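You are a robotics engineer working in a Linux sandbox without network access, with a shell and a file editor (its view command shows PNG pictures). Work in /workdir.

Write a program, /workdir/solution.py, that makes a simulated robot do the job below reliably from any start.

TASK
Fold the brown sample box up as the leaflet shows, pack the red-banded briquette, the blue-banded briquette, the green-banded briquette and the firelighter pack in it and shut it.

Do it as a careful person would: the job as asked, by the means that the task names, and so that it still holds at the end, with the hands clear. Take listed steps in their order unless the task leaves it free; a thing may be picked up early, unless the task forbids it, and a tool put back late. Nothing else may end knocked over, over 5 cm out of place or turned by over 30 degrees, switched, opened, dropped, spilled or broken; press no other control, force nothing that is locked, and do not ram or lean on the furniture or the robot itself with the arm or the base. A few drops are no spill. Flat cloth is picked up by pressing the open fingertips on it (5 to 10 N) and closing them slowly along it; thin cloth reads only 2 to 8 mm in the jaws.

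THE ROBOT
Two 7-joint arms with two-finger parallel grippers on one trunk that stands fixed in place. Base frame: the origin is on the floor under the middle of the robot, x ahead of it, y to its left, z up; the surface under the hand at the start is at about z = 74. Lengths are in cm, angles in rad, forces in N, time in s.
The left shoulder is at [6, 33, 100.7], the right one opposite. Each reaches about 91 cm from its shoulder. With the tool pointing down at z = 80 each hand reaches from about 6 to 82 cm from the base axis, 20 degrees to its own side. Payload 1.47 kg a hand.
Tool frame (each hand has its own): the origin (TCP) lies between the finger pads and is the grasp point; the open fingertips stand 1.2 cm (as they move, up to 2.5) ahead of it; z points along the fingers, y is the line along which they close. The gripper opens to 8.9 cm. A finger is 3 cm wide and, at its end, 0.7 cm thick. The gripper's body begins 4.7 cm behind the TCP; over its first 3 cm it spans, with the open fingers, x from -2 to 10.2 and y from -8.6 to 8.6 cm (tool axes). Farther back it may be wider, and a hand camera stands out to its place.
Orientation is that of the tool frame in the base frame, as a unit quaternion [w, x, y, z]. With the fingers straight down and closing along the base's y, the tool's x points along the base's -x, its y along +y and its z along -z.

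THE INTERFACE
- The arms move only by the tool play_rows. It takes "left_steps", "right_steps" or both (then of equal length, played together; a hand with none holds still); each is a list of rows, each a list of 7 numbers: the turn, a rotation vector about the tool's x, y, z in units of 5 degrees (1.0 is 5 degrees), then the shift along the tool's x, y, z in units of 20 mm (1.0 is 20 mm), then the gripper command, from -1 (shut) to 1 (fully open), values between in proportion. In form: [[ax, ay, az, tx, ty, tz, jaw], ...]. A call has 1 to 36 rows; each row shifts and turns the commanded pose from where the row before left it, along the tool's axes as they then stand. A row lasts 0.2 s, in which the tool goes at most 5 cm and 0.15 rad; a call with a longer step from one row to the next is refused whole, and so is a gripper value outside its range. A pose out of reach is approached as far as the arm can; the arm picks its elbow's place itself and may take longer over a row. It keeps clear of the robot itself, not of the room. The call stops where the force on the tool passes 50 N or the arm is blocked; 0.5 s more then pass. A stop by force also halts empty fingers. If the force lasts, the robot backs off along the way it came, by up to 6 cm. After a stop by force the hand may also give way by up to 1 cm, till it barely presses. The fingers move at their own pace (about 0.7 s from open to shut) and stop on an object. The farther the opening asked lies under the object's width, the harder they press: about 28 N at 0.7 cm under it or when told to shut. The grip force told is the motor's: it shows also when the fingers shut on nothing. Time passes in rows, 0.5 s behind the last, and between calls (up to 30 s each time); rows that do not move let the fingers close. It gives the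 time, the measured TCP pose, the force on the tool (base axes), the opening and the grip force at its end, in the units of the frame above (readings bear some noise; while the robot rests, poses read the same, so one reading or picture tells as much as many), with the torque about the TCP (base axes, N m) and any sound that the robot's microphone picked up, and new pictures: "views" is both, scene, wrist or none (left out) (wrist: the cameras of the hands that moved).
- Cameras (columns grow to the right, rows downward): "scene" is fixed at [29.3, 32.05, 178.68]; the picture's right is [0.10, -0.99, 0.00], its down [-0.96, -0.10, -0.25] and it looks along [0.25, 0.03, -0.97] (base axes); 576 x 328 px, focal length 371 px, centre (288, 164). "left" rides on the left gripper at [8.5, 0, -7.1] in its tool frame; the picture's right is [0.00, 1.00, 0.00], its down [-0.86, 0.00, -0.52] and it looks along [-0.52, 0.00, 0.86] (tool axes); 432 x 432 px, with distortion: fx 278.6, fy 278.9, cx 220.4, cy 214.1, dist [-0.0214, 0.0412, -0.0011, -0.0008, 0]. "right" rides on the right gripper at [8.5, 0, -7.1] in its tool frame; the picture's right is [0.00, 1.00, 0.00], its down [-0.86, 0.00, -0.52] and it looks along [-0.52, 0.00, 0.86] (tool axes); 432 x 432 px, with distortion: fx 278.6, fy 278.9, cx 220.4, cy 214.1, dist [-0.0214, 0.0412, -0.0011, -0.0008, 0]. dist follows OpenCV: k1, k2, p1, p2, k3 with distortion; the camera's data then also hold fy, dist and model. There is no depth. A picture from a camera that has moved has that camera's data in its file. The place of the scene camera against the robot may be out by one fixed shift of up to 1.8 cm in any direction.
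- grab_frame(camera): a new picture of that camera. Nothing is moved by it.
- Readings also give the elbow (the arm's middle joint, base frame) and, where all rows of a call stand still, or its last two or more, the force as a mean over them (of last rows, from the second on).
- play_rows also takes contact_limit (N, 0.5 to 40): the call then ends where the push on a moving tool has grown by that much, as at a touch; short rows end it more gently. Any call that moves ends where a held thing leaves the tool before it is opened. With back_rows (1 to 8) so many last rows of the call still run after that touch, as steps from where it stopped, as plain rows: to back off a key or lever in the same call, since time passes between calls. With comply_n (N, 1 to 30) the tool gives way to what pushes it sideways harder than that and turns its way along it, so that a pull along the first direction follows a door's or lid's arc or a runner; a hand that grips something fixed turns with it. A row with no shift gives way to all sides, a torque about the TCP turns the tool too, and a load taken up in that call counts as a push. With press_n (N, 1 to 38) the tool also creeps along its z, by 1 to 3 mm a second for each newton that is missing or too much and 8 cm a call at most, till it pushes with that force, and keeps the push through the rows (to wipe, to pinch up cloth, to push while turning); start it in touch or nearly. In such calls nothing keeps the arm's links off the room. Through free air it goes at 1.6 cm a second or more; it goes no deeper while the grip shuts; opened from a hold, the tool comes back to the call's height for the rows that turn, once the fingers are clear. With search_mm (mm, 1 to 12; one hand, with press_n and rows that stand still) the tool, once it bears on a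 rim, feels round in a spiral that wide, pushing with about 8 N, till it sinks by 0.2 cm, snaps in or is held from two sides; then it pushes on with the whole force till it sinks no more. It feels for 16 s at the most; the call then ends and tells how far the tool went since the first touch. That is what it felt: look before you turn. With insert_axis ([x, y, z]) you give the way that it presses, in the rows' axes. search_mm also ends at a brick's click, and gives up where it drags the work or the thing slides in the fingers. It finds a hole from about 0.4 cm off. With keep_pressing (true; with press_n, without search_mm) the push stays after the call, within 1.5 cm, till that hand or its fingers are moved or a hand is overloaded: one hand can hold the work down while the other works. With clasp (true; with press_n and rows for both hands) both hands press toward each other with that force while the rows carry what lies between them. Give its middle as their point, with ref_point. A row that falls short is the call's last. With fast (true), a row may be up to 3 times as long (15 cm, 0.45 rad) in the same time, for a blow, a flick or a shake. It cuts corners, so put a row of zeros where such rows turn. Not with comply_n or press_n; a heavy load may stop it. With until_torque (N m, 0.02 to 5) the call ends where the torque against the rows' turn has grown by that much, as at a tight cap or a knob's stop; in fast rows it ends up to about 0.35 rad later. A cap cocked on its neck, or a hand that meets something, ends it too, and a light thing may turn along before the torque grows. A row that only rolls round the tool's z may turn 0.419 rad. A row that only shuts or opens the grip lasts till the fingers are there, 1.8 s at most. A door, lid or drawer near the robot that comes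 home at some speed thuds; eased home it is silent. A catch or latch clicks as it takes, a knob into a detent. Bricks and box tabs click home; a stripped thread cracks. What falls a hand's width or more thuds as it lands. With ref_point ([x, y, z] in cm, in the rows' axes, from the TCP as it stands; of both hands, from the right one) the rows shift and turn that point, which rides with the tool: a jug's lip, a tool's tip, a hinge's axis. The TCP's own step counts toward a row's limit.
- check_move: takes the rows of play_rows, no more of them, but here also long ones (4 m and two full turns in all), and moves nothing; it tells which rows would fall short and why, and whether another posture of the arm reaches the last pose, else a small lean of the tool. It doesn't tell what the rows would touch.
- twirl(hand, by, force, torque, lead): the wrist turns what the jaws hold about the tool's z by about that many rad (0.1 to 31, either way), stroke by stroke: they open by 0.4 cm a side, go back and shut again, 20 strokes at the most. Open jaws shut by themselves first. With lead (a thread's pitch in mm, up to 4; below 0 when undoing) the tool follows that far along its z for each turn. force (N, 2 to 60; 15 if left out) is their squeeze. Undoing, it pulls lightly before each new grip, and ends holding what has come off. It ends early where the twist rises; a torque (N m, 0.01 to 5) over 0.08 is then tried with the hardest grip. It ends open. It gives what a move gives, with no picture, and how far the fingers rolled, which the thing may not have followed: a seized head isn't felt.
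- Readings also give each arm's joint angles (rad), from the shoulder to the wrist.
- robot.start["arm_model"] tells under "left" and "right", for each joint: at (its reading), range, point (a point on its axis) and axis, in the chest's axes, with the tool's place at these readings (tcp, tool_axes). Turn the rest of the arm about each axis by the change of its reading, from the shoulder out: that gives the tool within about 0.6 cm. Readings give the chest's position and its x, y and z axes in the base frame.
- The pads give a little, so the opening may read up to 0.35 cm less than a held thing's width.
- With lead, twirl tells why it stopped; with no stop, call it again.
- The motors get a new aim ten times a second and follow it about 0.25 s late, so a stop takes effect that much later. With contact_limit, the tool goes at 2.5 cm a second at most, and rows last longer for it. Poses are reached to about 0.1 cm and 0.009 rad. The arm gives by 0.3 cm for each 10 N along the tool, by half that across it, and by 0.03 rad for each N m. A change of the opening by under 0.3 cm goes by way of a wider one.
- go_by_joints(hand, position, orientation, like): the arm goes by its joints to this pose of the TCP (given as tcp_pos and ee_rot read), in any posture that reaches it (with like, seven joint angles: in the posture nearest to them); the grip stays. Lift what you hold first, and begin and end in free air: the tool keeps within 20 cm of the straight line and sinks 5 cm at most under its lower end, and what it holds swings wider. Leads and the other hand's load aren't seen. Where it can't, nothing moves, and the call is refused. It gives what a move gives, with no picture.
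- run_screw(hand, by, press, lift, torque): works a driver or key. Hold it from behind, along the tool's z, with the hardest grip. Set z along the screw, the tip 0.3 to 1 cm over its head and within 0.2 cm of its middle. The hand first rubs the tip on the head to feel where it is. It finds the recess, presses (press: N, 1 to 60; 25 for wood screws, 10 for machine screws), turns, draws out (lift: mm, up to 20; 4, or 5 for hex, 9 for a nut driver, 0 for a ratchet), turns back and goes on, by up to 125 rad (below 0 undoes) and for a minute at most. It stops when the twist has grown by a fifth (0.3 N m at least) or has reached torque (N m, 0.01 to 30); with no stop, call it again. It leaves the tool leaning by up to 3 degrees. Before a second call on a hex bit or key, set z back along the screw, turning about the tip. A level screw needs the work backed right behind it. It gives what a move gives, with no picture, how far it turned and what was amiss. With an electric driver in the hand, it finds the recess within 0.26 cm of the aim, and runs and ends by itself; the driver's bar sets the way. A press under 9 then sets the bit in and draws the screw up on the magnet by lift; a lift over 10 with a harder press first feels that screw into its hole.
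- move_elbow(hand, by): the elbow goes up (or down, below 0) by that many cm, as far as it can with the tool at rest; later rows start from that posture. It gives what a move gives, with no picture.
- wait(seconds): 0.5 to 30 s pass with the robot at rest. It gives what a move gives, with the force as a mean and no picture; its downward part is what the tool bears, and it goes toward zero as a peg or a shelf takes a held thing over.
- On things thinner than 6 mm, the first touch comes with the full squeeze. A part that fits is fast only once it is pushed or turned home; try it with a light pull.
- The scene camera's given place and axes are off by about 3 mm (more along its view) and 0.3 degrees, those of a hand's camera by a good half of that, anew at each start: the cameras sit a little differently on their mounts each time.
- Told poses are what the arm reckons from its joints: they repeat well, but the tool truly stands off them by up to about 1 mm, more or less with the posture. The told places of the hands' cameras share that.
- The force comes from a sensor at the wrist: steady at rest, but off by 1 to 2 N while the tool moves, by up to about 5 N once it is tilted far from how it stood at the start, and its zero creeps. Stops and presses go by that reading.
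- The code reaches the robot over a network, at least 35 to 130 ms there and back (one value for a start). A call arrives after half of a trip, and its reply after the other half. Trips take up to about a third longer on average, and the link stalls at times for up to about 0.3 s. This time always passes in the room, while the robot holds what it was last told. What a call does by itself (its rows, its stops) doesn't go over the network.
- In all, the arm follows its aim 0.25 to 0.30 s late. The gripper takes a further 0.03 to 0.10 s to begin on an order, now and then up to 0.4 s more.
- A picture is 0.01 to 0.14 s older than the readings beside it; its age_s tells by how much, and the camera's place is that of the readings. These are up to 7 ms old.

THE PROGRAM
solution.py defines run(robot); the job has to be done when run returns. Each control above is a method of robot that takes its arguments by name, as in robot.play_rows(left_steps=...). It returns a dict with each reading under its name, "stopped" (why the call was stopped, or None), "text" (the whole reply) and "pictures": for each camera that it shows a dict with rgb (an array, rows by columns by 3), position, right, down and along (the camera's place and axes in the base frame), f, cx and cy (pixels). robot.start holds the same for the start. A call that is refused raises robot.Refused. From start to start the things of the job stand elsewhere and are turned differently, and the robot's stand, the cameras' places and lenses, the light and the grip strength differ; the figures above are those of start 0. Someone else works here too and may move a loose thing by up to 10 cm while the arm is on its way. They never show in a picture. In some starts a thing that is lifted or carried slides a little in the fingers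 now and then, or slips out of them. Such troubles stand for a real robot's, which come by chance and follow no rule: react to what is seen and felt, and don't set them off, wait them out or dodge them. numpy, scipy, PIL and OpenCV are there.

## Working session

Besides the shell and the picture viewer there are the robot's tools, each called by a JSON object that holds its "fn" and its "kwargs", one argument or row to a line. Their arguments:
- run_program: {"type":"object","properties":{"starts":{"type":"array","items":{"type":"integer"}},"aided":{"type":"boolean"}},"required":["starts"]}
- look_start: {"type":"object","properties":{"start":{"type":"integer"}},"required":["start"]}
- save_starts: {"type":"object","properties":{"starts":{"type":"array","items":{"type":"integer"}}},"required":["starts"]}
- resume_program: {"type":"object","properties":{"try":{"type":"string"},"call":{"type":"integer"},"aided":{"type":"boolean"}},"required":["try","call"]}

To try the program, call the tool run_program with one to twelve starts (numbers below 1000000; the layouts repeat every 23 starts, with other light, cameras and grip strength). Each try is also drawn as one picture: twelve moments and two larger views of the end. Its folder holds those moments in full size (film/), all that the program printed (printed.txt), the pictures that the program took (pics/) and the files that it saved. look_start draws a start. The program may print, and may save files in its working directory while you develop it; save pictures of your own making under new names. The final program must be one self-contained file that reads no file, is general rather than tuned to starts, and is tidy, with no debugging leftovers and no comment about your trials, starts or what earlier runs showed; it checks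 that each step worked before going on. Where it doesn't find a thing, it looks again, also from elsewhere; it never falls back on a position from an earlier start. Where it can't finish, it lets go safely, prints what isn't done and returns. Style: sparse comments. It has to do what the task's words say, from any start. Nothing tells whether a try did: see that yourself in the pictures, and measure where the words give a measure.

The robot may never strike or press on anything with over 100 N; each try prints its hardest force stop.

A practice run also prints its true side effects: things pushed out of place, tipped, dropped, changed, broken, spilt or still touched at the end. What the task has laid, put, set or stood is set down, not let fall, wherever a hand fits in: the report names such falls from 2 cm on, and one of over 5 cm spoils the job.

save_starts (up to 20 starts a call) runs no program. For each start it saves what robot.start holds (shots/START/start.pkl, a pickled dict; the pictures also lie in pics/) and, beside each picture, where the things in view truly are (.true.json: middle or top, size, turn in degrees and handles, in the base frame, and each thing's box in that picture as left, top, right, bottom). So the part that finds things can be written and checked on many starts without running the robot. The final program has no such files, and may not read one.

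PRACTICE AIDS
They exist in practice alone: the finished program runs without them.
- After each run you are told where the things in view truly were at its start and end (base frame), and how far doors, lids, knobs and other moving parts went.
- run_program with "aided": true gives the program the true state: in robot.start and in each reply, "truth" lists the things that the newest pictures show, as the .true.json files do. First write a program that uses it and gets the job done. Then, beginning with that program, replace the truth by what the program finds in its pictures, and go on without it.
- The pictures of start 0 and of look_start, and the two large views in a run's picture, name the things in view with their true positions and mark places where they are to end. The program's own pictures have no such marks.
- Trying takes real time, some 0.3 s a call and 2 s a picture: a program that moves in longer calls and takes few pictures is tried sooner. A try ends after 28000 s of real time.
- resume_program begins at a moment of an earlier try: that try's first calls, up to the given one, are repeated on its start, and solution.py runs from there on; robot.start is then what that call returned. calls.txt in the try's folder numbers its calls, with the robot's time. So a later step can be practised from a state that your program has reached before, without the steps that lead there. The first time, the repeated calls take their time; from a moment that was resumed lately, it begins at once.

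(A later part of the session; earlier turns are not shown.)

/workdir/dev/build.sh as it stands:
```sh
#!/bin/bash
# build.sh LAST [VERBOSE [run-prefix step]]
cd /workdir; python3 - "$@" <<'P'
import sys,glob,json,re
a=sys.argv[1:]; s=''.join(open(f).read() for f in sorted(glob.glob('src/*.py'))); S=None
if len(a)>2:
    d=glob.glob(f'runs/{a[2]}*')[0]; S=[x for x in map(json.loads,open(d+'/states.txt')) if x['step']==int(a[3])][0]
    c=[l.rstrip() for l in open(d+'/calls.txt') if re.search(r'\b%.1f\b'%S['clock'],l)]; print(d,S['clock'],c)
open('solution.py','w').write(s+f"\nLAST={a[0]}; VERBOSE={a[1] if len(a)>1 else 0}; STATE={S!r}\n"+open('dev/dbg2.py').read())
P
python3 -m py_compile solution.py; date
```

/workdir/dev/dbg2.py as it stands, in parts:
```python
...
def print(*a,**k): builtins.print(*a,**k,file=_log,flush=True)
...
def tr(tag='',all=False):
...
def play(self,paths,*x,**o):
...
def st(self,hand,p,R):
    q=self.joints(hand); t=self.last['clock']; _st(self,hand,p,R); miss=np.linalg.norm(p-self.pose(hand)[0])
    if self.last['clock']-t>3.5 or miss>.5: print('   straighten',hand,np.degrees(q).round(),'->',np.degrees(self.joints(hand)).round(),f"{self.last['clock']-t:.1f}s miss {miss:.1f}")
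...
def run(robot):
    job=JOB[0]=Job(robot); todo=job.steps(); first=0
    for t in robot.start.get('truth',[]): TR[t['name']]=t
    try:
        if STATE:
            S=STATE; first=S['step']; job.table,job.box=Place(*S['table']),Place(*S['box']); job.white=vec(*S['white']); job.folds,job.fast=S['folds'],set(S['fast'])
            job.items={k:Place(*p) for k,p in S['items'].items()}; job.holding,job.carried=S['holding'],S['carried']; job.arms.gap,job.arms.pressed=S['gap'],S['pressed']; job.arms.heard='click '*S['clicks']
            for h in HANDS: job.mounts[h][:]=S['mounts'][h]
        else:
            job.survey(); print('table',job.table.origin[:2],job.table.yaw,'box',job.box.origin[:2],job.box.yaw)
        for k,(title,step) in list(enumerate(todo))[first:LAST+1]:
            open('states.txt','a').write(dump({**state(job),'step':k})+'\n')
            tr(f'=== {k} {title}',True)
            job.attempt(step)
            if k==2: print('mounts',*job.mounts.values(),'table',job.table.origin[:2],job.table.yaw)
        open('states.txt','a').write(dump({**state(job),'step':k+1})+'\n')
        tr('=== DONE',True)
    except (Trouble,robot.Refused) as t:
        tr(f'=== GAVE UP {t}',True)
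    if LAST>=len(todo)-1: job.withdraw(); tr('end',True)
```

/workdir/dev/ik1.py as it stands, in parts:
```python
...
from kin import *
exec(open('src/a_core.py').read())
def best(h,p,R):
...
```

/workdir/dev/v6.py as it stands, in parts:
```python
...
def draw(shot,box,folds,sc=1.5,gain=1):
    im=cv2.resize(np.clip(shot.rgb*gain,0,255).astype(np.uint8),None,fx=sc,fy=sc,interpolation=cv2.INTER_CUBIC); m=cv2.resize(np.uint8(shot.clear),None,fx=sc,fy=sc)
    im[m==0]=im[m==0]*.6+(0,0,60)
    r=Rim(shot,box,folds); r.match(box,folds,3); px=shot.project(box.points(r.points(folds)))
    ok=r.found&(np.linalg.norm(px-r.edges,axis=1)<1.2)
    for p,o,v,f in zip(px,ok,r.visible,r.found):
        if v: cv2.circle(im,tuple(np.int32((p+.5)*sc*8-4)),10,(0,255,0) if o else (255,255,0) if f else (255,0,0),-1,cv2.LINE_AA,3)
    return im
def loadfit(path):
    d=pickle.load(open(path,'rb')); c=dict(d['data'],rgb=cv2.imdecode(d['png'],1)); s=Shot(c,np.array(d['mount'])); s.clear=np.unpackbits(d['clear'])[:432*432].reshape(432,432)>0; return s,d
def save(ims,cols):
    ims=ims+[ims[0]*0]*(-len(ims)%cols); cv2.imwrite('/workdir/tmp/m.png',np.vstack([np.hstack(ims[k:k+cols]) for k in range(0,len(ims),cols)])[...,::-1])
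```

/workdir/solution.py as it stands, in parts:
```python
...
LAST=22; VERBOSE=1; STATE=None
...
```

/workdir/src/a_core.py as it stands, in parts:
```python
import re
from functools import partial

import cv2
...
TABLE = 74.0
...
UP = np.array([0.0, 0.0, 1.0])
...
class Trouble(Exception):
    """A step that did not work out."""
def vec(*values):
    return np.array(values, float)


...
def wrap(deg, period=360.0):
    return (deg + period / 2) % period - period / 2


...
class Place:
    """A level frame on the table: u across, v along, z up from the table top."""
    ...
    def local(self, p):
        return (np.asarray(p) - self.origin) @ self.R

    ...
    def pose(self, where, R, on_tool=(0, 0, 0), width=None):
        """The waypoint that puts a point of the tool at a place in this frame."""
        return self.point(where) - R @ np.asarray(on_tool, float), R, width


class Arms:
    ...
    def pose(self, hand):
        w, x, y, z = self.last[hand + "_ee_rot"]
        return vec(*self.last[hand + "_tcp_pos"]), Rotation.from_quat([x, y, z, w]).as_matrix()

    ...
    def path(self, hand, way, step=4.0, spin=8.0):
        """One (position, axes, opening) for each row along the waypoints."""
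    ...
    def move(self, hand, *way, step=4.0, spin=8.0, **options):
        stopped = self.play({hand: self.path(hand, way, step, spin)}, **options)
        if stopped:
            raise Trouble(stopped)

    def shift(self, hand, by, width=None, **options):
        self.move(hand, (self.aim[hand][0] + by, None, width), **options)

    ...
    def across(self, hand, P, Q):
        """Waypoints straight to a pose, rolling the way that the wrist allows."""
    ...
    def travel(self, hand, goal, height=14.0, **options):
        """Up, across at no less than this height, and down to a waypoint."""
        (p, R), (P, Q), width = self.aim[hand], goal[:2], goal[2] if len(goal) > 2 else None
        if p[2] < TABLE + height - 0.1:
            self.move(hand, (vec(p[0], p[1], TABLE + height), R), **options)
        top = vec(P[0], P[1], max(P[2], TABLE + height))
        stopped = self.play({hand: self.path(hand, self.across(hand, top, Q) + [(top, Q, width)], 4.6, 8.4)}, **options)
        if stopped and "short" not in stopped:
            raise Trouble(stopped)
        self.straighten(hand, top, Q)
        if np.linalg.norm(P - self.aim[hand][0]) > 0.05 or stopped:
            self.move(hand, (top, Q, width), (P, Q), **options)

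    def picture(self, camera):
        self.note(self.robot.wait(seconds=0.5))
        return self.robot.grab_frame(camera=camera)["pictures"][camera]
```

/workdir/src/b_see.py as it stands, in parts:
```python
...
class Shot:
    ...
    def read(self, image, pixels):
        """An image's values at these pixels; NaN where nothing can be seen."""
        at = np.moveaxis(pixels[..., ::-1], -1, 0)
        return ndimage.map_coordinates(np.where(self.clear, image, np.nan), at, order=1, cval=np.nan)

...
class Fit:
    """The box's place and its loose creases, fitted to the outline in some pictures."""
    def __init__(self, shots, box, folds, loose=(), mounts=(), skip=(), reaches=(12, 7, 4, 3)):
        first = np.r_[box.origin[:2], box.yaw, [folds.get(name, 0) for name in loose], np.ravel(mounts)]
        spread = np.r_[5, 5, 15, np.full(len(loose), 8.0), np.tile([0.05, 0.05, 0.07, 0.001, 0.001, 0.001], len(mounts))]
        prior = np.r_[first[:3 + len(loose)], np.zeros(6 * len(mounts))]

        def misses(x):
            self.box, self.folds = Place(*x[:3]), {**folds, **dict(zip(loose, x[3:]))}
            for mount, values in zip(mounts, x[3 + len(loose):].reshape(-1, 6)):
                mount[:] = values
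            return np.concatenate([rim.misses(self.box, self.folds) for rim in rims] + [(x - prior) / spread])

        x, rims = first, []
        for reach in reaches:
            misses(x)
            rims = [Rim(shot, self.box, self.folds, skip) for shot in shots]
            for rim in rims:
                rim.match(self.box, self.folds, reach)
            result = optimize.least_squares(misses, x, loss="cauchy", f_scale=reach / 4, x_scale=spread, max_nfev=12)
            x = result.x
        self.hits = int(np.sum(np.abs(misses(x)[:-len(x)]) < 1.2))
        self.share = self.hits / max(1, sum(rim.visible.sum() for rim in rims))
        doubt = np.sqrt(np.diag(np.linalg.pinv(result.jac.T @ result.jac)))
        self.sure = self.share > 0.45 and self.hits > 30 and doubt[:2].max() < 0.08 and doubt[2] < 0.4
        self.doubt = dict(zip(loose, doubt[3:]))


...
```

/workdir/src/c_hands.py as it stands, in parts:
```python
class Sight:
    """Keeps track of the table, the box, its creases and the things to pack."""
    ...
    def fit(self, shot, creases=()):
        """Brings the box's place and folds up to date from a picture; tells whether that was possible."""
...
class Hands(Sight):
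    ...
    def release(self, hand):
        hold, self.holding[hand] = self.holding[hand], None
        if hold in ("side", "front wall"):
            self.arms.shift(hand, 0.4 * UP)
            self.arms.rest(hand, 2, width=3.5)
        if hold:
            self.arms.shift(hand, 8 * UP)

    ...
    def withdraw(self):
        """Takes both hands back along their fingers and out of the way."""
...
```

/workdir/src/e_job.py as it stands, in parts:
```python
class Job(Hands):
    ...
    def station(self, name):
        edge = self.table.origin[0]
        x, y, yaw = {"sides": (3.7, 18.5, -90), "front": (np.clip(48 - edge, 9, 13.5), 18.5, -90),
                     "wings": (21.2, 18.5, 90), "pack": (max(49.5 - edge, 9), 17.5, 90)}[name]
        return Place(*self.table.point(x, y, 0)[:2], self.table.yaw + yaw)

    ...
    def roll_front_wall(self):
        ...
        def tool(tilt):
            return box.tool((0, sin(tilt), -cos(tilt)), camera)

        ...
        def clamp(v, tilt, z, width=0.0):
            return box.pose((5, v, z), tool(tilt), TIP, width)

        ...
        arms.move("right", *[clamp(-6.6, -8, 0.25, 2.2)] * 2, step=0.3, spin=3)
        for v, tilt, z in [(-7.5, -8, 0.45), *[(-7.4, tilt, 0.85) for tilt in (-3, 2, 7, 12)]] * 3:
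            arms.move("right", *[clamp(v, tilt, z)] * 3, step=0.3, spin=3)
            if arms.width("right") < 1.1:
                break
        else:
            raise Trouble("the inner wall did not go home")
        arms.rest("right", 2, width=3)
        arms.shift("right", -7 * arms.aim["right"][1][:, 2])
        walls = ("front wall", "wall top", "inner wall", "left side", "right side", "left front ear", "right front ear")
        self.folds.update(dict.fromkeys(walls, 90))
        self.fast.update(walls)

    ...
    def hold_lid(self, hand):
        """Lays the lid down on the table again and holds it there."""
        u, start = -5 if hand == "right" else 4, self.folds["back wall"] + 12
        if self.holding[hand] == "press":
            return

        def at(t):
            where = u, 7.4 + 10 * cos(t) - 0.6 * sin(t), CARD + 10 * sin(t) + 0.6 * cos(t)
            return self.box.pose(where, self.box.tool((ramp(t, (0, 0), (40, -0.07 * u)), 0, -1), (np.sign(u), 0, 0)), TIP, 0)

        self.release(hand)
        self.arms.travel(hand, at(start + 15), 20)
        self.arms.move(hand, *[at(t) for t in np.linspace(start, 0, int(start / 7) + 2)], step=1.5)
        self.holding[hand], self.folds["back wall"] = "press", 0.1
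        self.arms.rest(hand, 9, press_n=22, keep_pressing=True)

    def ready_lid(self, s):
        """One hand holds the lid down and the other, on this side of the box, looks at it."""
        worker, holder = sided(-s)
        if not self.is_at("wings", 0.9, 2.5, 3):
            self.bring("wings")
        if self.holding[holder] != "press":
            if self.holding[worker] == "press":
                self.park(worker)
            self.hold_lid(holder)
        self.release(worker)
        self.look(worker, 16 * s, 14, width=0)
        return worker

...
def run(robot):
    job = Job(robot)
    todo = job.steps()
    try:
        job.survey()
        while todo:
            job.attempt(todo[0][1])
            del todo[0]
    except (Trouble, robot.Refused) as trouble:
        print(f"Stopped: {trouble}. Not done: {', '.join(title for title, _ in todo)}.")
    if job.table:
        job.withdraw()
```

```bash
cd /workdir && sed -n '/=== 9 /,$p' runs/045_start0/log.txt | cut -c1-190 | head -130
```

```text
377s === 9 the front wall box(48.9,15.4,-90) RS=81 LS=90 RFE=77 LFE=79 RBE=80 LBE=85 lF[ 0 -2 11]
379s   fit#21 OK [ 9.9 19.2] -89.8 err [-0.03 -0.35  0.2 ] 62 0.72 RS=81/81 RFE=75/77 RBE=67/80 LS=92/90 LFE=84/79 LBE=68/85 
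387s     enter:949 r w0.0 box(48.9,15.4,-90) lF[ 1 -3 13]
393s     roll_front_wall:1032 r w0.0 box(49.2,15.3,-89) RS=79 RFE=89 LFE=90 FW=88 WT=5 IW=4 lF[ 1 -1 12]
401s     roll_front_wall:1034 r w0.0 box(49.3,15.3,-89) RS=90 WT=81 IW=7 lF[ 1  1 11]
404s     roll_front_wall:1036 r w5.5 box(49.3,15.3,-89) FW=86 WT=86 lF[ 1  1 11] rF[0 0 2]
408s     roll_front_wall:1037 r w2.8 box(49.2,15.3,-89) FW=90 WT=98 IW=57 lF[ 1  1 11] rF[0 3 4]
410s     roll_front_wall:1040 r w2.8 box(49.1,15.3,-90) WT=94 IW=63 lF[ 2  0 10] rF[ 5 -1 16]
412s     roll_front_wall:1042 r w1.7 box(49.0,15.3,-90) WT=69 IW=105 lF[ 1 -2 13] rF[ 2  1 13]
413s     roll_front_wall:1042 r w1.0 box(49.0,15.3,-90) WT=75 lF[ 1 -2 12] rF[-3  6  1]
415s     roll_front_wall:1047 r w3.0 box(49.0,15.3,-90) WT=78 IW=101 lF[ 1 -2 13]
416s     roll_front_wall:1048 r w3.0 box(49.0,15.3,-90) lF[ 1 -1 11]
416s === 10 the tabs box(49.0,15.3,-90) RS=90 LS=90 RFE=90 LFE=90 RBE=79 LBE=85 FW=90 WT=78 IW=101 lF[ 1 -1 11]
   SHORT the right hand fell 2.3 cm short | y 2.4 cm and 0.0 rad) | right joints allow a turn about the tool's z of: [3.84, -2.967] | chest position: [0.0, -0.01, 100.71] | chest axes: [[1.0
    right [41.91 10.45 89.68] [ 28.  25.  26.  98.  -9.  61. -34.] goal [41.74 10.42 92.  ]
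   CHECK right hand would fall short: row 1 (row 1: the arm would meet the other arm; short by 2.3 cm and 0.0 rad; no clear posture reaches the last pose from here; it does with the tool tur
Trouble: the right hand fell 2.3 cm short
419s     withdraw:723 r w3.0 box(49.0,15.3,-90) lF[ 1 -2 12]
419s     withdraw:724 r w3.0 STOP box(49.0,15.3,-90) lF[ 1 -1 12]
   SHORT the right hand fell 6.9 cm short | by 1.3 cm and 0.0 rad) | right joints allow a turn about the tool's z of: [0.0, -2.967] | chest position: [0.0, -0.01, 100.71] | chest axes: [[1.0
    right [41.88 10.48 89.75] [ 28.  25.  26.  98.  -9.  61. -34.] goal [42.28 10.42 96.67]
   CHECK right hand would fall short: row 1 (row 1: the arm would meet the other arm; short by 6.9 cm and 0.0 rad; another posture of the arm reaches the last pose)
435s   fit#22 OK [10.4 18.9] -89.8 err [-0.07  0.07  0.21] 157 0.92 RBE=65/79 LBE=70/85 
439s   fit#23 OK [10.3 18.9] -89.8 err [-0.09  0.05  0.17] 130 0.92 RBE=75/79 LBE=72/85 
446s     pinch:750 l w5.5 box(48.9,15.1,-90)
448s     pinch:751 l w1.2 box(48.9,15.3,-90)
449s     bear_down:728 l w1.2 STOP box(49.0,15.3,-90)
452s     bear_down:731 l w0.3 box(49.2,15.3,-90) lF[ 0 -4 12]
455s   fit#24 OK [10.3 19.1] -89.7 err [ 0.01 -0.27  0.34] 112 0.95 RBE=75/79 LBE=72/85 
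462s     press:740 r w0.0 box(49.2,15.3,-90) lF[ 1 -1 11]
   >> stopped in row 8 (right hand): the force on the tool changed by as much as was asked; the commanded pose now l ['heard: click, click']
464s     bear_down:728 r w0.0 STOP box(49.2,15.3,-90) WT=81 IW=98 lF[ 0 -2 13]
466s     bear_down:731 r w0.0 box(49.2,15.3,-90) lF[ 0 -2 12] rF[ 8 -5 18]
466s === 11 squaring the right back ear box(49.2,15.3,-90) RS=90 LS=90 RFE=90 LFE=90 RBE=79 LBE=85 FW=90 WT=81 IW=98 lF[ 0 -2 12] rF[ 8 -5 18]
472s   fit#25 OK [10.3 19.1] -89.6 err [ 0.   -0.29  0.38] 113 0.93 RBE=75/79 LBE=72/85 
478s     set_back_ear:1081 r w3.5 box(49.3,15.3,-90) lF[ 0 -2 11]
482s     set_back_ear:1082 r w1.5 box(49.3,15.3,-90) RBE=169 lF[-1 -1 12]
484s     set_back_ear:1083 r w4.5 box(49.3,15.3,-90) RBE=92 lF[-1 -3 14]
488s   fit#26 OK [10.4 19.1] -89.5 err [-0.05 -0.31  0.53] 99 0.93 RBE=90/92 LBE=72/85 
488s === 12 squaring the left back ear box(49.3,15.3,-90) RS=89 LS=91 RFE=90 LFE=90 RBE=92 LBE=85 FW=90 WT=81 IW=98 lF[-1  0 12]
491s   fit#27 OK [10.4 19.1] -89.6 err [-0.02 -0.29  0.44] 106 0.91 LBE=72/85 
498s     press:740 r w0.0 box(49.3,15.3,-90) lF[ 0 -1 12]
500s     bear_down:728 r w0.0 STOP box(49.3,15.3,-90) lF[ 0  0 12]
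502s     bear_down:731 r w0.0 box(49.4,15.3,-90) lF[ 0  0 11] rF[ 7 -5 16]
510s   fit#28 OK [10.9 19.2] -89.6 err [-0.07  0.11  0.42] 80 0.93 LBE=72/85 
515s     set_back_ear:1081 l w3.5 box(49.4,15.4,-90) rF[ 4 -4 15]
519s     set_back_ear:1082 l w1.5 box(49.5,15.4,-90) LBE=169 rF[ 4 -3 15]
521s     set_back_ear:1083 l w4.5 box(49.5,15.4,-90) LBE=94 rF[ 4 -3 16]
525s   fit#29 OK [11.  19.3] -89.8 err [-0.05  0.08  0.15] 76 0.87 LBE=90/94 
525s === 13 the back wall box(49.5,15.5,-90) RS=89 LS=89 RFE=90 LFE=90 RBE=92 LBE=94 FW=90 WT=81 IW=98 rF[ 4 -3 16]
533s   fit#30 OK [10.9 19.3] -89.6 err [-0.01 -0.01  0.36] 119 0.93  
541s     pinch:750 l w4.0 box(49.5,15.5,-90)
542s     pinch:751 l w1.7 box(49.5,15.5,-90)
544s     bear_down:728 l w1.7 STOP box(49.5,15.5,-90)
547s     bear_down:731 l w0.9 box(49.5,15.5,-90) lF[-2 -2 12]
554s     carry:767 l w0.9 box(59.8,14.6,90) lF[-1 -2  4]
556s     carry:768 l w0.9 box(59.8,14.6,90) lF[ 0  3 10]
559s   fit#31 OK [20.8 18.5] 89.8 err [0.11 0.51 0.76] 67 0.66  
564s     raise_back_wall:1123 l w0.9 box(60.0,14.7,90 tilt11) lF[0 1 7]
566s     raise_back_wall:1124 r w0.0 box(60.0,14.8,89 tilt11) lF[ 0 -2  5]
568s     raise_back_wall:1125 l w1.0 box(59.9,14.8,89 tilt1) LID=6 LW=8 lF[ 1  0 11] rF[-2 -1 -3]
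570s     raise_back_wall:1126 l w1.0 box(59.9,14.8,89 tilt1) lF[ 1  0 12] rF[-1 -1 -3]
575s     raise_back_wall:1128 r w0.0 box(60.0,14.6,90) LW=1 lF[ 2  1 15]
580s   fit#32 OK [21.  18.5] 90.1 err [0.14 0.43 0.13] 68 0.92 BW=30/31 
580s === 14 the right wing box(60.0,14.6,90) RS=89 LS=89 RFE=90 LFE=90 RBE=92 LBE=94 FW=90 WT=83 IW=98 BW=31 LID=6 lF[ 1  0 13]
587s     hold_lid:1143 r w0.0 box(60.0,14.6,90) BW=5 LID=-2 lF[ 1  0 13]
590s     hold_lid:1145 r w0.0 box(60.0,14.6,90) BW=-0 lF[ 1  0 13] rF[-8  8 21]
603s   fit#33 OK [21.3 18.6] 89.6 err [ 0.14  0.21 -0.45] 70 0.97 BW=-1/1 
609s     enter:949 l w0.0 box(60.2,14.8,90 tilt1) rF[-5  5 21]
616s     fold_wing:1168 l w0.0 box(60.4,14.5,89 tilt2) RW=162 lF[0 0 3] rF[-4  3 21]
617s     fold_wing:1169 l w0.0 box(60.4,14.5,89 tilt2) RW=165 lF[0 0 4] rF[-4  3 21]
620s     fold_wing:1171 l w0.0 box(60.4,14.5,89 tilt2) RW=90 rF[-4  3 21]
624s   fit#34 UNSURE [20.8 18.4] 89.2 err [0.14 1.01 0.2 ] 68 0.87 BW=-3/2 RW=91/90 4.6s
630s   fit#35 UNSURE [21.7 18.4] 88.8 err [ 0.05  0.06 -0.21] 69 0.91 BW=-0/2 RW=92/90 3.6s
637s   fit#36 UNSURE [21.6 18.4] 88.8 err [ 0.06  0.15 -0.16] 118 0.96 BW=-1/2 RW=84/90 1.8s
Trouble: the box was not found
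652s   fit#37 UNSURE [21.7 18.3] 88.9 err [ 0.05  0.01 -0.07] 111 0.87 BW=4/4 RW=91/90 2.0s
657s   fit#38 UNSURE [21.6 18.3] 89.1 err [0.07 0.11 0.1 ] 106 0.9 BW=4/4 RW=90/90 2.2s
662s   fit#39 OK [21.5 18.3] 89.1 err [0.06 0.14 0.11] 154 0.93 BW=4/4 RW=90/90 
669s     hold_lid:1143 r w0.0 box(60.3,14.5,89) BW=4
671s     hold_lid:1145 r w0.0 box(60.3,14.5,89 tilt4) rF[-8  7 22]
675s   fit#40 UNSURE [21.4 18.3] 88.9 err [ 0.06  0.31 -0.1 ] 73 0.96 BW=-1/4 RW=88/90 2.6s
681s   fit#41 UNSURE [21.6 18.4] 88.9 err [ 0.1   0.12 -0.11] 76 0.93 BW=-1/4 RW=92/90 3.6s
688s   fit#42 UNSURE [21.4 18.3] 88.7 err [-0.01  0.31 -0.3 ] 119 0.95 BW=-1/4 RW=84/90 2.0s
Trouble: the box was not found
701s   fit#43 OK [21.7 18.3] 89.0 err [ 0.07 -0.05 -0.02] 119 0.88 BW=6/5 RW=91/90 
708s     hold_lid:1143 r w0.0 box(60.3,14.5,89 tilt2)
710s     hold_lid:1145 r w0.0 box(60.3,14.5,89 tilt5) rF[-8  7 22]
714s   fit#44 UNSURE [21.4 18.3] 88.8 err [ 0.08  0.27 -0.21] 81 0.95 BW=-1/5 RW=89/90 2.7s
719s   fit#45 UNSURE [21.7 18.4] 88.9 err [ 0.19  0.04 -0.07] 79 0.96 BW=-1/5 RW=93/90 2.4s
724s   fit#46 UNSURE [21.2 18.3] 88.7 err [-0.1   0.53 -0.27] 122 0.95 BW=-2/5 RW=85/90 1.5s
Trouble: the box was not found
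738s   fit#47 OK [21.8 18.4] 89.0 err [ 0.07 -0.01 -0.04] 120 0.88 BW=7/6 RW=91/90 
745s     hold_lid:1143 r w0.0 box(60.4,14.6,89 tilt2)
748s     hold_lid:1145 r w0.0 box(60.3,14.6,89 tilt6) BW=6 rF[-8  7 22]
751s   fit#48 UNSURE [21.6 18.4] 88.8 err [ 0.03  0.1  -0.22] 79 0.96 BW=-1/6 RW=88/90 2.4s
756s   fit#49 UNSURE [21.7 18.5] 88.8 err [ 0.09 -0.03 -0.19] 77 0.97 BW=-0/6 RW=93/90 2.8s
762s   fit#50 UNSURE [21.4 18.3] 88.5 err [-0.1   0.39 -0.47] 120 0.95 BW=-1/6 RW=83/90 
Trouble: the box was not found
762s === GAVE UP the box was not found box(60.4,14.6,89 tilt6) RS=89 LS=89 RFE=90 LFE=90 RBE=92 LBE=94 FW=90 WT=83 IW=96 BW=6 RW=90 rF[-7  6 21]
773s end box(60.4,14.6,89) RS=89 LS=89 RFE=90 LFE=90 RBE=92 LBE=94 FW=90 WT=83 IW=96 BW=7 RW=90
```

```bash
cd /workdir && cat > dev/vf.py <<'E'
exec(open('/workdir/dev/v6.py').read())
d0=glob.glob(f'/workdir/runs/{sys.argv[1]}*')[0]; ims=[]
for n in sys.argv[2:]:
    s,d=loadfit(f'{d0}/fit{n}.pkl'); st=d['before']; j=Sight.__new__(Sight); j.table=Place(*st['table']); j.box=Place(*st['box']); j.folds=st['folds']; j.fast=set(st['fast'])
    F=[]; _i=Fit.__init__
    def init(self,*a,**k): _i(self,*a,**k); F.append(self)
    Fit.__init__=init; ok=j.fit(s,d['creases']); Fit.__init__=_i; f=max(F,key=lambda f:f.hits)
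    b=d['truth'].get('brown sample box'); e=b and np.r_[Place(*b['centre'][:2],b['yaw']).local(f.box.origin)[:2],wrap(f.box.yaw-b['yaw'])]
    print(n,ok,f.hits,round(f.share,2),'err',e,'doubt',getattr(f,'doubt',None),{k:round(v) for k,v in f.folds.items() if k not in j.fast})
    ims.append(draw(s,f.box,f.folds,1.0 if len(sys.argv)>5 else 1.3,1.2))
save(ims,3)
E
sed -i 's/        self.doubt = dict(zip(loose, doubt\[3:\]))/        self.doubt = doubt/' src/b_see.py; grep -n "doubt" src/*.py; python3 dev/vf.py 045_start0 31 32 33 34 35 36
```

```text
src/b_see.py:239:        doubt = np.sqrt(np.diag(np.linalg.pinv(result.jac.T @ result.jac)))
src/b_see.py:240:        self.sure = self.share > 0.45 and self.hits > 30 and doubt[:2].max() < 0.08 and doubt[2] < 0.4
src/b_see.py:241:        self.doubt = doubt
31 True 67 0.66 err [0.109 0.509 0.76 ] doubt [0.061 0.021 0.125] {}
32 True 68 0.92 err [0.14  0.434 0.125] doubt [0.072 0.028 0.159 0.284] {'back wall': 30}
33 True 70 0.97 err [ 0.139  0.207 -0.448] doubt [0.076 0.041 0.157 0.28 ] {'back wall': -1}
34 False 68 0.87 err [0.14  1.006 0.202] doubt [0.576 0.055 0.284 1.853 4.456] {'back wall': -3, 'right wing': 91}
35 False 69 0.91 err [ 0.045  0.06  -0.205] doubt [0.113 0.091 0.265 0.634 8.552] {'back wall': 0, 'right wing': 92}
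36 False 118 0.96 err [ 0.059  0.145 -0.162] doubt [0.13  0.035 0.173 0.49  2.321] {'back wall': -1, 'right wing': 84}
```

View /workdir/tmp/m.png

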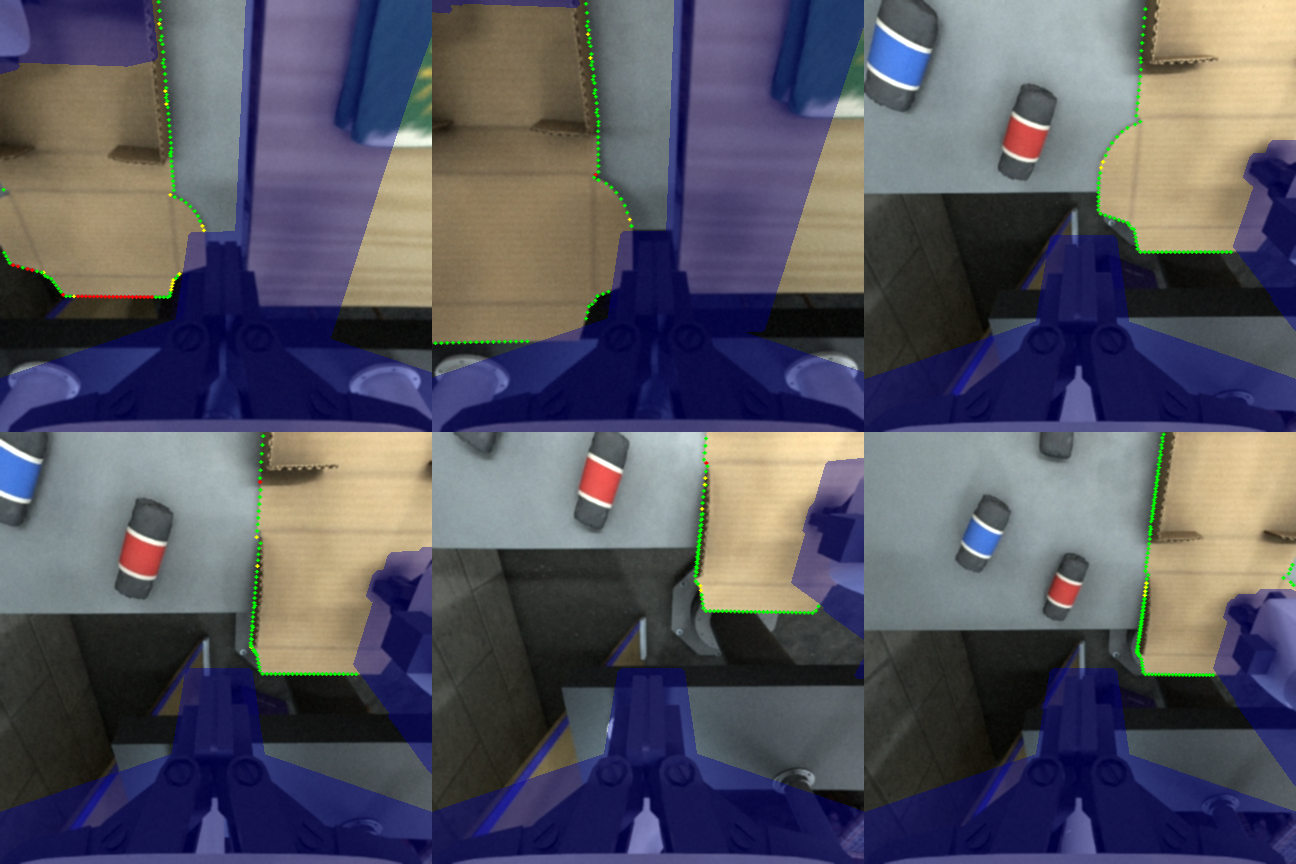

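```bash
cd /workdir && python3 - <<'E'
import re
def sub(f,a,b,n=1):
    s=open(f).read(); assert s.count(a)>=1,(f,a); open(f,'w').write(s.replace(a,b))
J='src/e_job.py'; H='src/c_hands.py'; A='src/a_core.py'
sub(J,'''        edge = self.table.origin[0]
        x, y, yaw = {"sides": (3.7, 18.5, -90), "front": (np.clip(48 - edge, 9, 13.5), 18.5, -90),
                     "wings": (21.2, 18.5, 90), "pack": (max(49.5 - edge, 9), 17.5, 90)}[name]''',
'''        front, right, _ = self.table.origin
        x, y, yaw = {"sides": (3.7, 18.5, -90), "front": (np.clip(48 - front, 9, 13.5), min(18.5, 14 - right), -90),
                     "wings": (21.2, 18.5, 90), "pack": (max(49.5 - front, 9), 17.5, 90)}[name]''')
sub(J,'''        arms.shift("right", -7 * arms.aim["right"][1][:, 2])
''','''        arms.move("right", clamp(-8.9, 12, 7, 3), box.pose((14, -7, 10), tool(0)))
''')
sub(A,'''        if p[2] < TABLE + height - 0.1:
            self.move(hand, (vec(p[0], p[1], TABLE + height), R), **options)
        top = vec(P[0], P[1], max(P[2], TABLE + height))
        stopped = self.play({hand: self.path(hand, self.across(hand, top, Q) + [(top, Q, width)], 4.6, 8.4)}, **options)
        if stopped and "short" not in stopped:
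            raise Trouble(stopped)
''','''        top = vec(P[0], P[1], max(P[2], TABLE + height))

        def go(way):
            stopped = self.play({hand: self.path(hand, way, 4.6, 8.4)}, **options)
            if stopped and ("short" not in stopped or self.pose(hand)[0][2] < TABLE + 9):
                raise Trouble(stopped)
            return stopped

        if p[2] < TABLE + height - 0.1:
            go([(vec(p[0], p[1], TABLE + height), R)])
        stopped = go(self.across(hand, top, Q) + [(top, Q, width)])
''')
sub(H,'''        if hold:
            self.arms.shift(hand, 8 * UP)''','''        if hold == "lid":
            self.fast.discard("back wall")
        if hold:
            self.arms.shift(hand, 8 * UP)''')
sub(J,'''        if self.holding[hand] == "press":
            return

        def at(t):
            where = u''','''
        def at(t):
            where = u''')
sub(J,'''self.holding[hand], self.folds["back wall"] = "press", 0.1
''','''self.holding[hand], self.folds["back wall"] = "lid", 0
        self.fast.add("back wall")
''')
sub(J,'''        if self.holding[holder] != "press":
            if self.holding[worker] == "press":''','''        if self.holding[holder] != "lid":
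            if self.holding[worker] == "lid":''')
sub(J,'''    if job.table:
        job.withdraw()''','''    if job.table:
        with suppress(Trouble, robot.Refused):
            job.withdraw()''')
sub(A,'import re\n','import re\nfrom contextlib import suppress\n')
sub('dev/dbg2.py',"        if STATE:\n            S=STATE;","        if STATE:\n            S=min(STATE,key=lambda s:abs(s['clock']-robot.start['clock']));")
sub('dev/dbg2.py',"job.withdraw(); tr('end',True)","\n        with suppress(Trouble): job.withdraw()\n        tr('end',True)")
open('dev/build.sh','w').write('''#!/bin/bash
# build.sh LAST [VERBOSE [run-prefix step]...]
cd /workdir; python3 - "$@" <<'P'
import sys,glob,json,re
a=sys.argv[1:]; s=''.join(open(f).read() for f in sorted(glob.glob('src/*.py'))); S=[]
for r,k in zip(a[2::2],a[3::2]):
    d=glob.glob(f'runs/{r}*')[0]; S+=[x for x in map(json.loads,open(d+'/states.txt')) if x['step']==int(k)][:1]
    c=[l.rstrip()[:60] for l in open(d+'/calls.txt') if re.search(r'\\b%.1f\\b'%S[-1]['clock'],l)]; print(d,S[-1]['clock'],c)
open('solution.py','w').write(s+f"\\nLAST={a[0]}; VERBOSE={a[1] if len(a)>1 else 0}; STATE={S!r}\\n"+open('dev/dbg2.py').read())
P
python3 -m py_compile solution.py; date
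''')
E
dev/build.sh 22 1 045_start0 14 045_start12 5
```

```text
runs/045_start0 579.7 ['322 579.7 s wait']
runs/045_start12 210.0 ['108 210.0 s wait']
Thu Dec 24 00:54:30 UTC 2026
```

{"fn": "resume_program", "kwargs": {
  "try": "045_start0",
  "call": 322,
  "aided": true
}}

```text
start 0: the program ran to its end; ended at 823 s after 132 calls; force stops 0; side effects: none; picture: runs/046_start0/film.png
truly, at the start (base frame, cm): brown sample box middle [54.4, 17.7, 74.1], turned -95.0 degrees; red-banded briquette middle [46.5, 36.4, 75.7], turned -24.0 degrees; brown sample box inside top [54.5, 17.6, 74.3], turned -95.0 degrees; blue-banded briquette middle [53.5, 46.6, 75.7], turned -35.0 degrees; green-banded briquette middle [66.3, 36.1, 75.7], turned -9.0 degrees; firelighter pack middle [70.2, 46.2, 75.3], turned -40.0 degrees; brown sample box right front ear middle [43.3, 6.0, 74.1], turned to -0.0 degrees (shut 90.0, open 0.0); brown sample box right side middle [53.2, 5.1, 74.1], turned to 0.0 degrees (shut 90.0, open 0.0); brown sample box front wall middle [44.5, 18.5, 74.1], turned to -0.0 degrees (shut 90.0, open 0.0); brown sample box wall top middle [41.7, 18.8, 74.1], turned to -0.0 degrees (shut 90.0, open 0.0); brown sample box inner wall middle [39.0, 19.0, 74.1], turned to -0.0 degrees (shut 90.0, open 0.0); brown sample box right back ear middle [63.0, 4.2, 74.1], turned to 0.0 degrees (shut 90.0, open 0.0); brown sample box back wall middle [64.2, 16.8, 74.1], turned to -0.0 degrees (shut 90.0, open 0.0); brown sample box left front ear middle [45.5, 31.1, 74.1], turned to -0.0 degrees (shut 90.0, open 0.0); brown sample box right lid wing middle [72.8, 4.4, 74.1], turned to 0.0 degrees (shut 90.0, open 0.0); brown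 sample box left side middle [55.5, 30.2, 74.1], turned to 0.0 degrees (shut 90.0, open 0.0)
truly, at the end (base frame, cm): brown sample box middle [60.2, 14.6, 74.1], turned 90.0 degrees; red-banded briquette middle [46.5, 36.4, 75.7], turned -24.0 degrees; brown sample box inside top [60.1, 14.6, 74.3], turned 90.0 degrees; blue-banded briquette middle [53.5, 46.6, 75.7], turned -35.0 degrees; green-banded briquette middle [66.3, 36.1, 75.7], turned -9.0 degrees; firelighter pack middle [70.2, 46.2, 75.3], turned -40.0 degrees; brown sample box left lid wing middle [41.1, 5.0, 77.9], turned to 91.1 degrees (shut 90.0, open 0.0); folded green t-shirt middle [65.7, -21.9, 77.1], turned -89.0 degrees; folded green t-shirt middle [66.0, -21.5, 75.0], turned -91.0 degrees; brown sample box left back ear middle [53.3, 7.2, 76.6], turned to 93.7 degrees (shut 90.0, open 0.0); brown sample box right lid wing middle [41.2, 24.3, 77.9], turned to 90.7 degrees (shut 90.0, open 0.0); brown sample box left side middle [60.2, 4.4, 76.6], turned to 89.1 degrees (shut 90.0, open 0.0); brown sample box right back ear middle [53.3, 22.0, 76.6], turned to 91.8 degrees (shut 90.0, open 0.0); brown sample box right side middle [60.3, 24.8, 76.6], turned to 88.9 degrees (shut 90.0, open 0.0); brown sample box lid middle [41.1, 14.6, 76.0], turned to -0.1 degrees (shut 90.0, open 0.0); brown sample box lid flap middle [33.6, 14.7, 78.9], turned to 59.4 degrees (shut 90.0, open 0.0)
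truly, parts that move: brown sample box right front ear turns from 90 (shut) to 0 (open) degrees: -0 at the start, -77.7 to 143 on the way, 89.6 at the end; brown sample box right side turns from 90 (shut) to 0 (open) degrees: 0 at the start, 0 to 160.8 on the way, 88.9 at the end; brown sample box front wall turns from 90 (shut) to 0 (open) degrees: -0 at the start, -0.2 to 90.6 on the way, 89.4 at the end; brown sample box wall top turns from 90 (shut) to 0 (open) degrees: -0 at the start, -0 to 97.6 on the way, 83.3 at the end; brown sample box inner wall turns from 90 (shut) to 0 (open) degrees: -0 at the start, -0 to 105.6 on the way, 95.8 at the end; brown sample box right back ear turns from 90 (shut) to 0 (open) degrees: 0 at the start, -77.7 to 168.7 on the way, 91.8 at the end; brown sample box back wall turns from 90 (shut) to 0 (open) degrees: -0 at the start, -0.1 to 30.9 on the way, 9 at the end; brown sample box left front ear turns from 90 (shut) to 0 (open) degrees: -0 at the start, -78.8 to 146.5 on the way, 89.6 at the end
```

{"fn": "resume_program", "kwargs": {
  "try": "045_start12",
  "call": 108,
  "aided": true
}}

```text
start 12: the program ran to its end; ended at 820 s after 337 calls; force stops 0; side effects: none; picture: runs/047_start12/film.png
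truly, at the start (base frame, cm): brown sample box middle [53.9, 18.0, 74.1], turned -105.0 degrees; red-banded briquette middle [44.2, 44.1, 75.7], turned -69.0 degrees; brown sample box inside top [54.1, 18.0, 74.3], turned -105.0 degrees; blue-banded briquette middle [43.0, 56.5, 75.7], turned 147.0 degrees; green-banded briquette middle [72.3, 48.5, 75.7], turned 103.0 degrees; firelighter pack middle [58.6, 58.5, 75.3], turned 13.0 degrees; brown sample box right front ear middle [41.0, 8.4, 74.1], turned to -0.0 degrees (shut 90.0, open 0.0); brown sample box right side middle [50.7, 5.8, 74.1], turned to 0.0 degrees (shut 90.0, open 0.0); brown sample box front wall middle [44.3, 20.5, 74.1], turned to -0.0 degrees (shut 90.0, open 0.0); brown sample box wall top middle [41.6, 21.2, 74.1], turned to -0.0 degrees (shut 90.0, open 0.0); brown sample box inner wall middle [39.0, 21.9, 74.1], turned to 0.0 degrees (shut 90.0, open 0.0); brown sample box right back ear middle [60.2, 3.4, 74.1], turned to 0.0 degrees (shut 90.0, open 0.0); brown sample box back wall middle [63.5, 15.5, 74.1], turned to -0.0 degrees (shut 90.0, open 0.0); brown sample box left front ear middle [47.4, 32.8, 74.1], turned to -0.0 degrees (shut 90.0, open 0.0); brown sample box left side middle [57.1, 30.2, 74.1], turned to 0.0 degrees (shut 90.0, open 0.0); brown sample box right lid wing middle [69.9, 1.9, 74.1], turned to 0.0 degrees (shut 90.0, open 0.0)
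truly, at the end (base frame, cm): brown sample box middle [55.3, 19.6, 74.1], turned 90.0 degrees; red-banded briquette middle [44.2, 44.1, 75.7], turned -69.0 degrees; brown sample box inside top [55.1, 19.6, 74.3], turned 90.0 degrees; green-banded briquette middle [72.3, 48.5, 75.7], turned 103.0 degrees; firelighter pack middle [58.6, 58.5, 75.3], turned 13.0 degrees; brown sample box left lid wing middle [36.2, 9.8, 77.9], turned to 89.9 degrees (shut 90.0, open 0.0); folded green t-shirt middle [60.7, -17.0, 77.1], turned -89.0 degrees; folded green t-shirt middle [61.0, -16.6, 75.0], turned -91.0 degrees; brown sample box left back ear middle [48.4, 12.2, 76.6], turned to 92.4 degrees (shut 90.0, open 0.0); brown sample box right lid wing middle [36.1, 29.2, 77.9], turned to 90.7 degrees (shut 90.0, open 0.0); brown sample box left side middle [55.3, 9.5, 76.6], turned to 89.6 degrees (shut 90.0, open 0.0); brown sample box right back ear middle [48.2, 27.0, 76.6], turned to 91.8 degrees (shut 90.0, open 0.0); brown sample box right side middle [55.2, 29.8, 76.6], turned to 90.3 degrees (shut 90.0, open 0.0); brown sample box lid flap middle [28.7, 19.5, 79.0], turned to 61.9 degrees (shut 90.0, open 0.0); brown sample box lid middle [36.2, 19.5, 76.0], turned to -0.1 degrees (shut 90.0, open 0.0); brown sample box back wall middle [45.4, 19.6, 74.5], turned to 9.1 degrees (shut 90.0, open 0.0)
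truly, parts that move: brown sample box right front ear turns from 90 (shut) to 0 (open) degrees: -0 at the start, -78 to 147.5 on the way, 89.6 at the end; brown sample box right side turns from 90 (shut) to 0 (open) degrees: 0 at the start, 0 to 160.9 on the way, 90.3 at the end; brown sample box front wall turns from 90 (shut) to 0 (open) degrees: -0 at the start, -0.2 to 90.6 on the way, 89.4 at the end; brown sample box wall top turns from 90 (shut) to 0 (open) degrees: -0 at the start, -0 to 97.4 on the way, 86.3 at the end; brown sample box inner wall turns from 90 (shut) to 0 (open) degrees: 0 at the start, 0 to 107.6 on the way, 92.9 at the end; brown sample box right back ear turns from 90 (shut) to 0 (open) degrees: 0 at the start, -78 to 169 on the way, 91.8 at the end; brown sample box back wall turns from 90 (shut) to 0 (open) degrees: -0 at the start, -0.1 to 31.7 on the way, 9.1 at the end; brown sample box left front ear turns from 90 (shut) to 0 (open) degrees: -0 at the start, -78.9 to 141.9 on the way, 89.6 at the end
```

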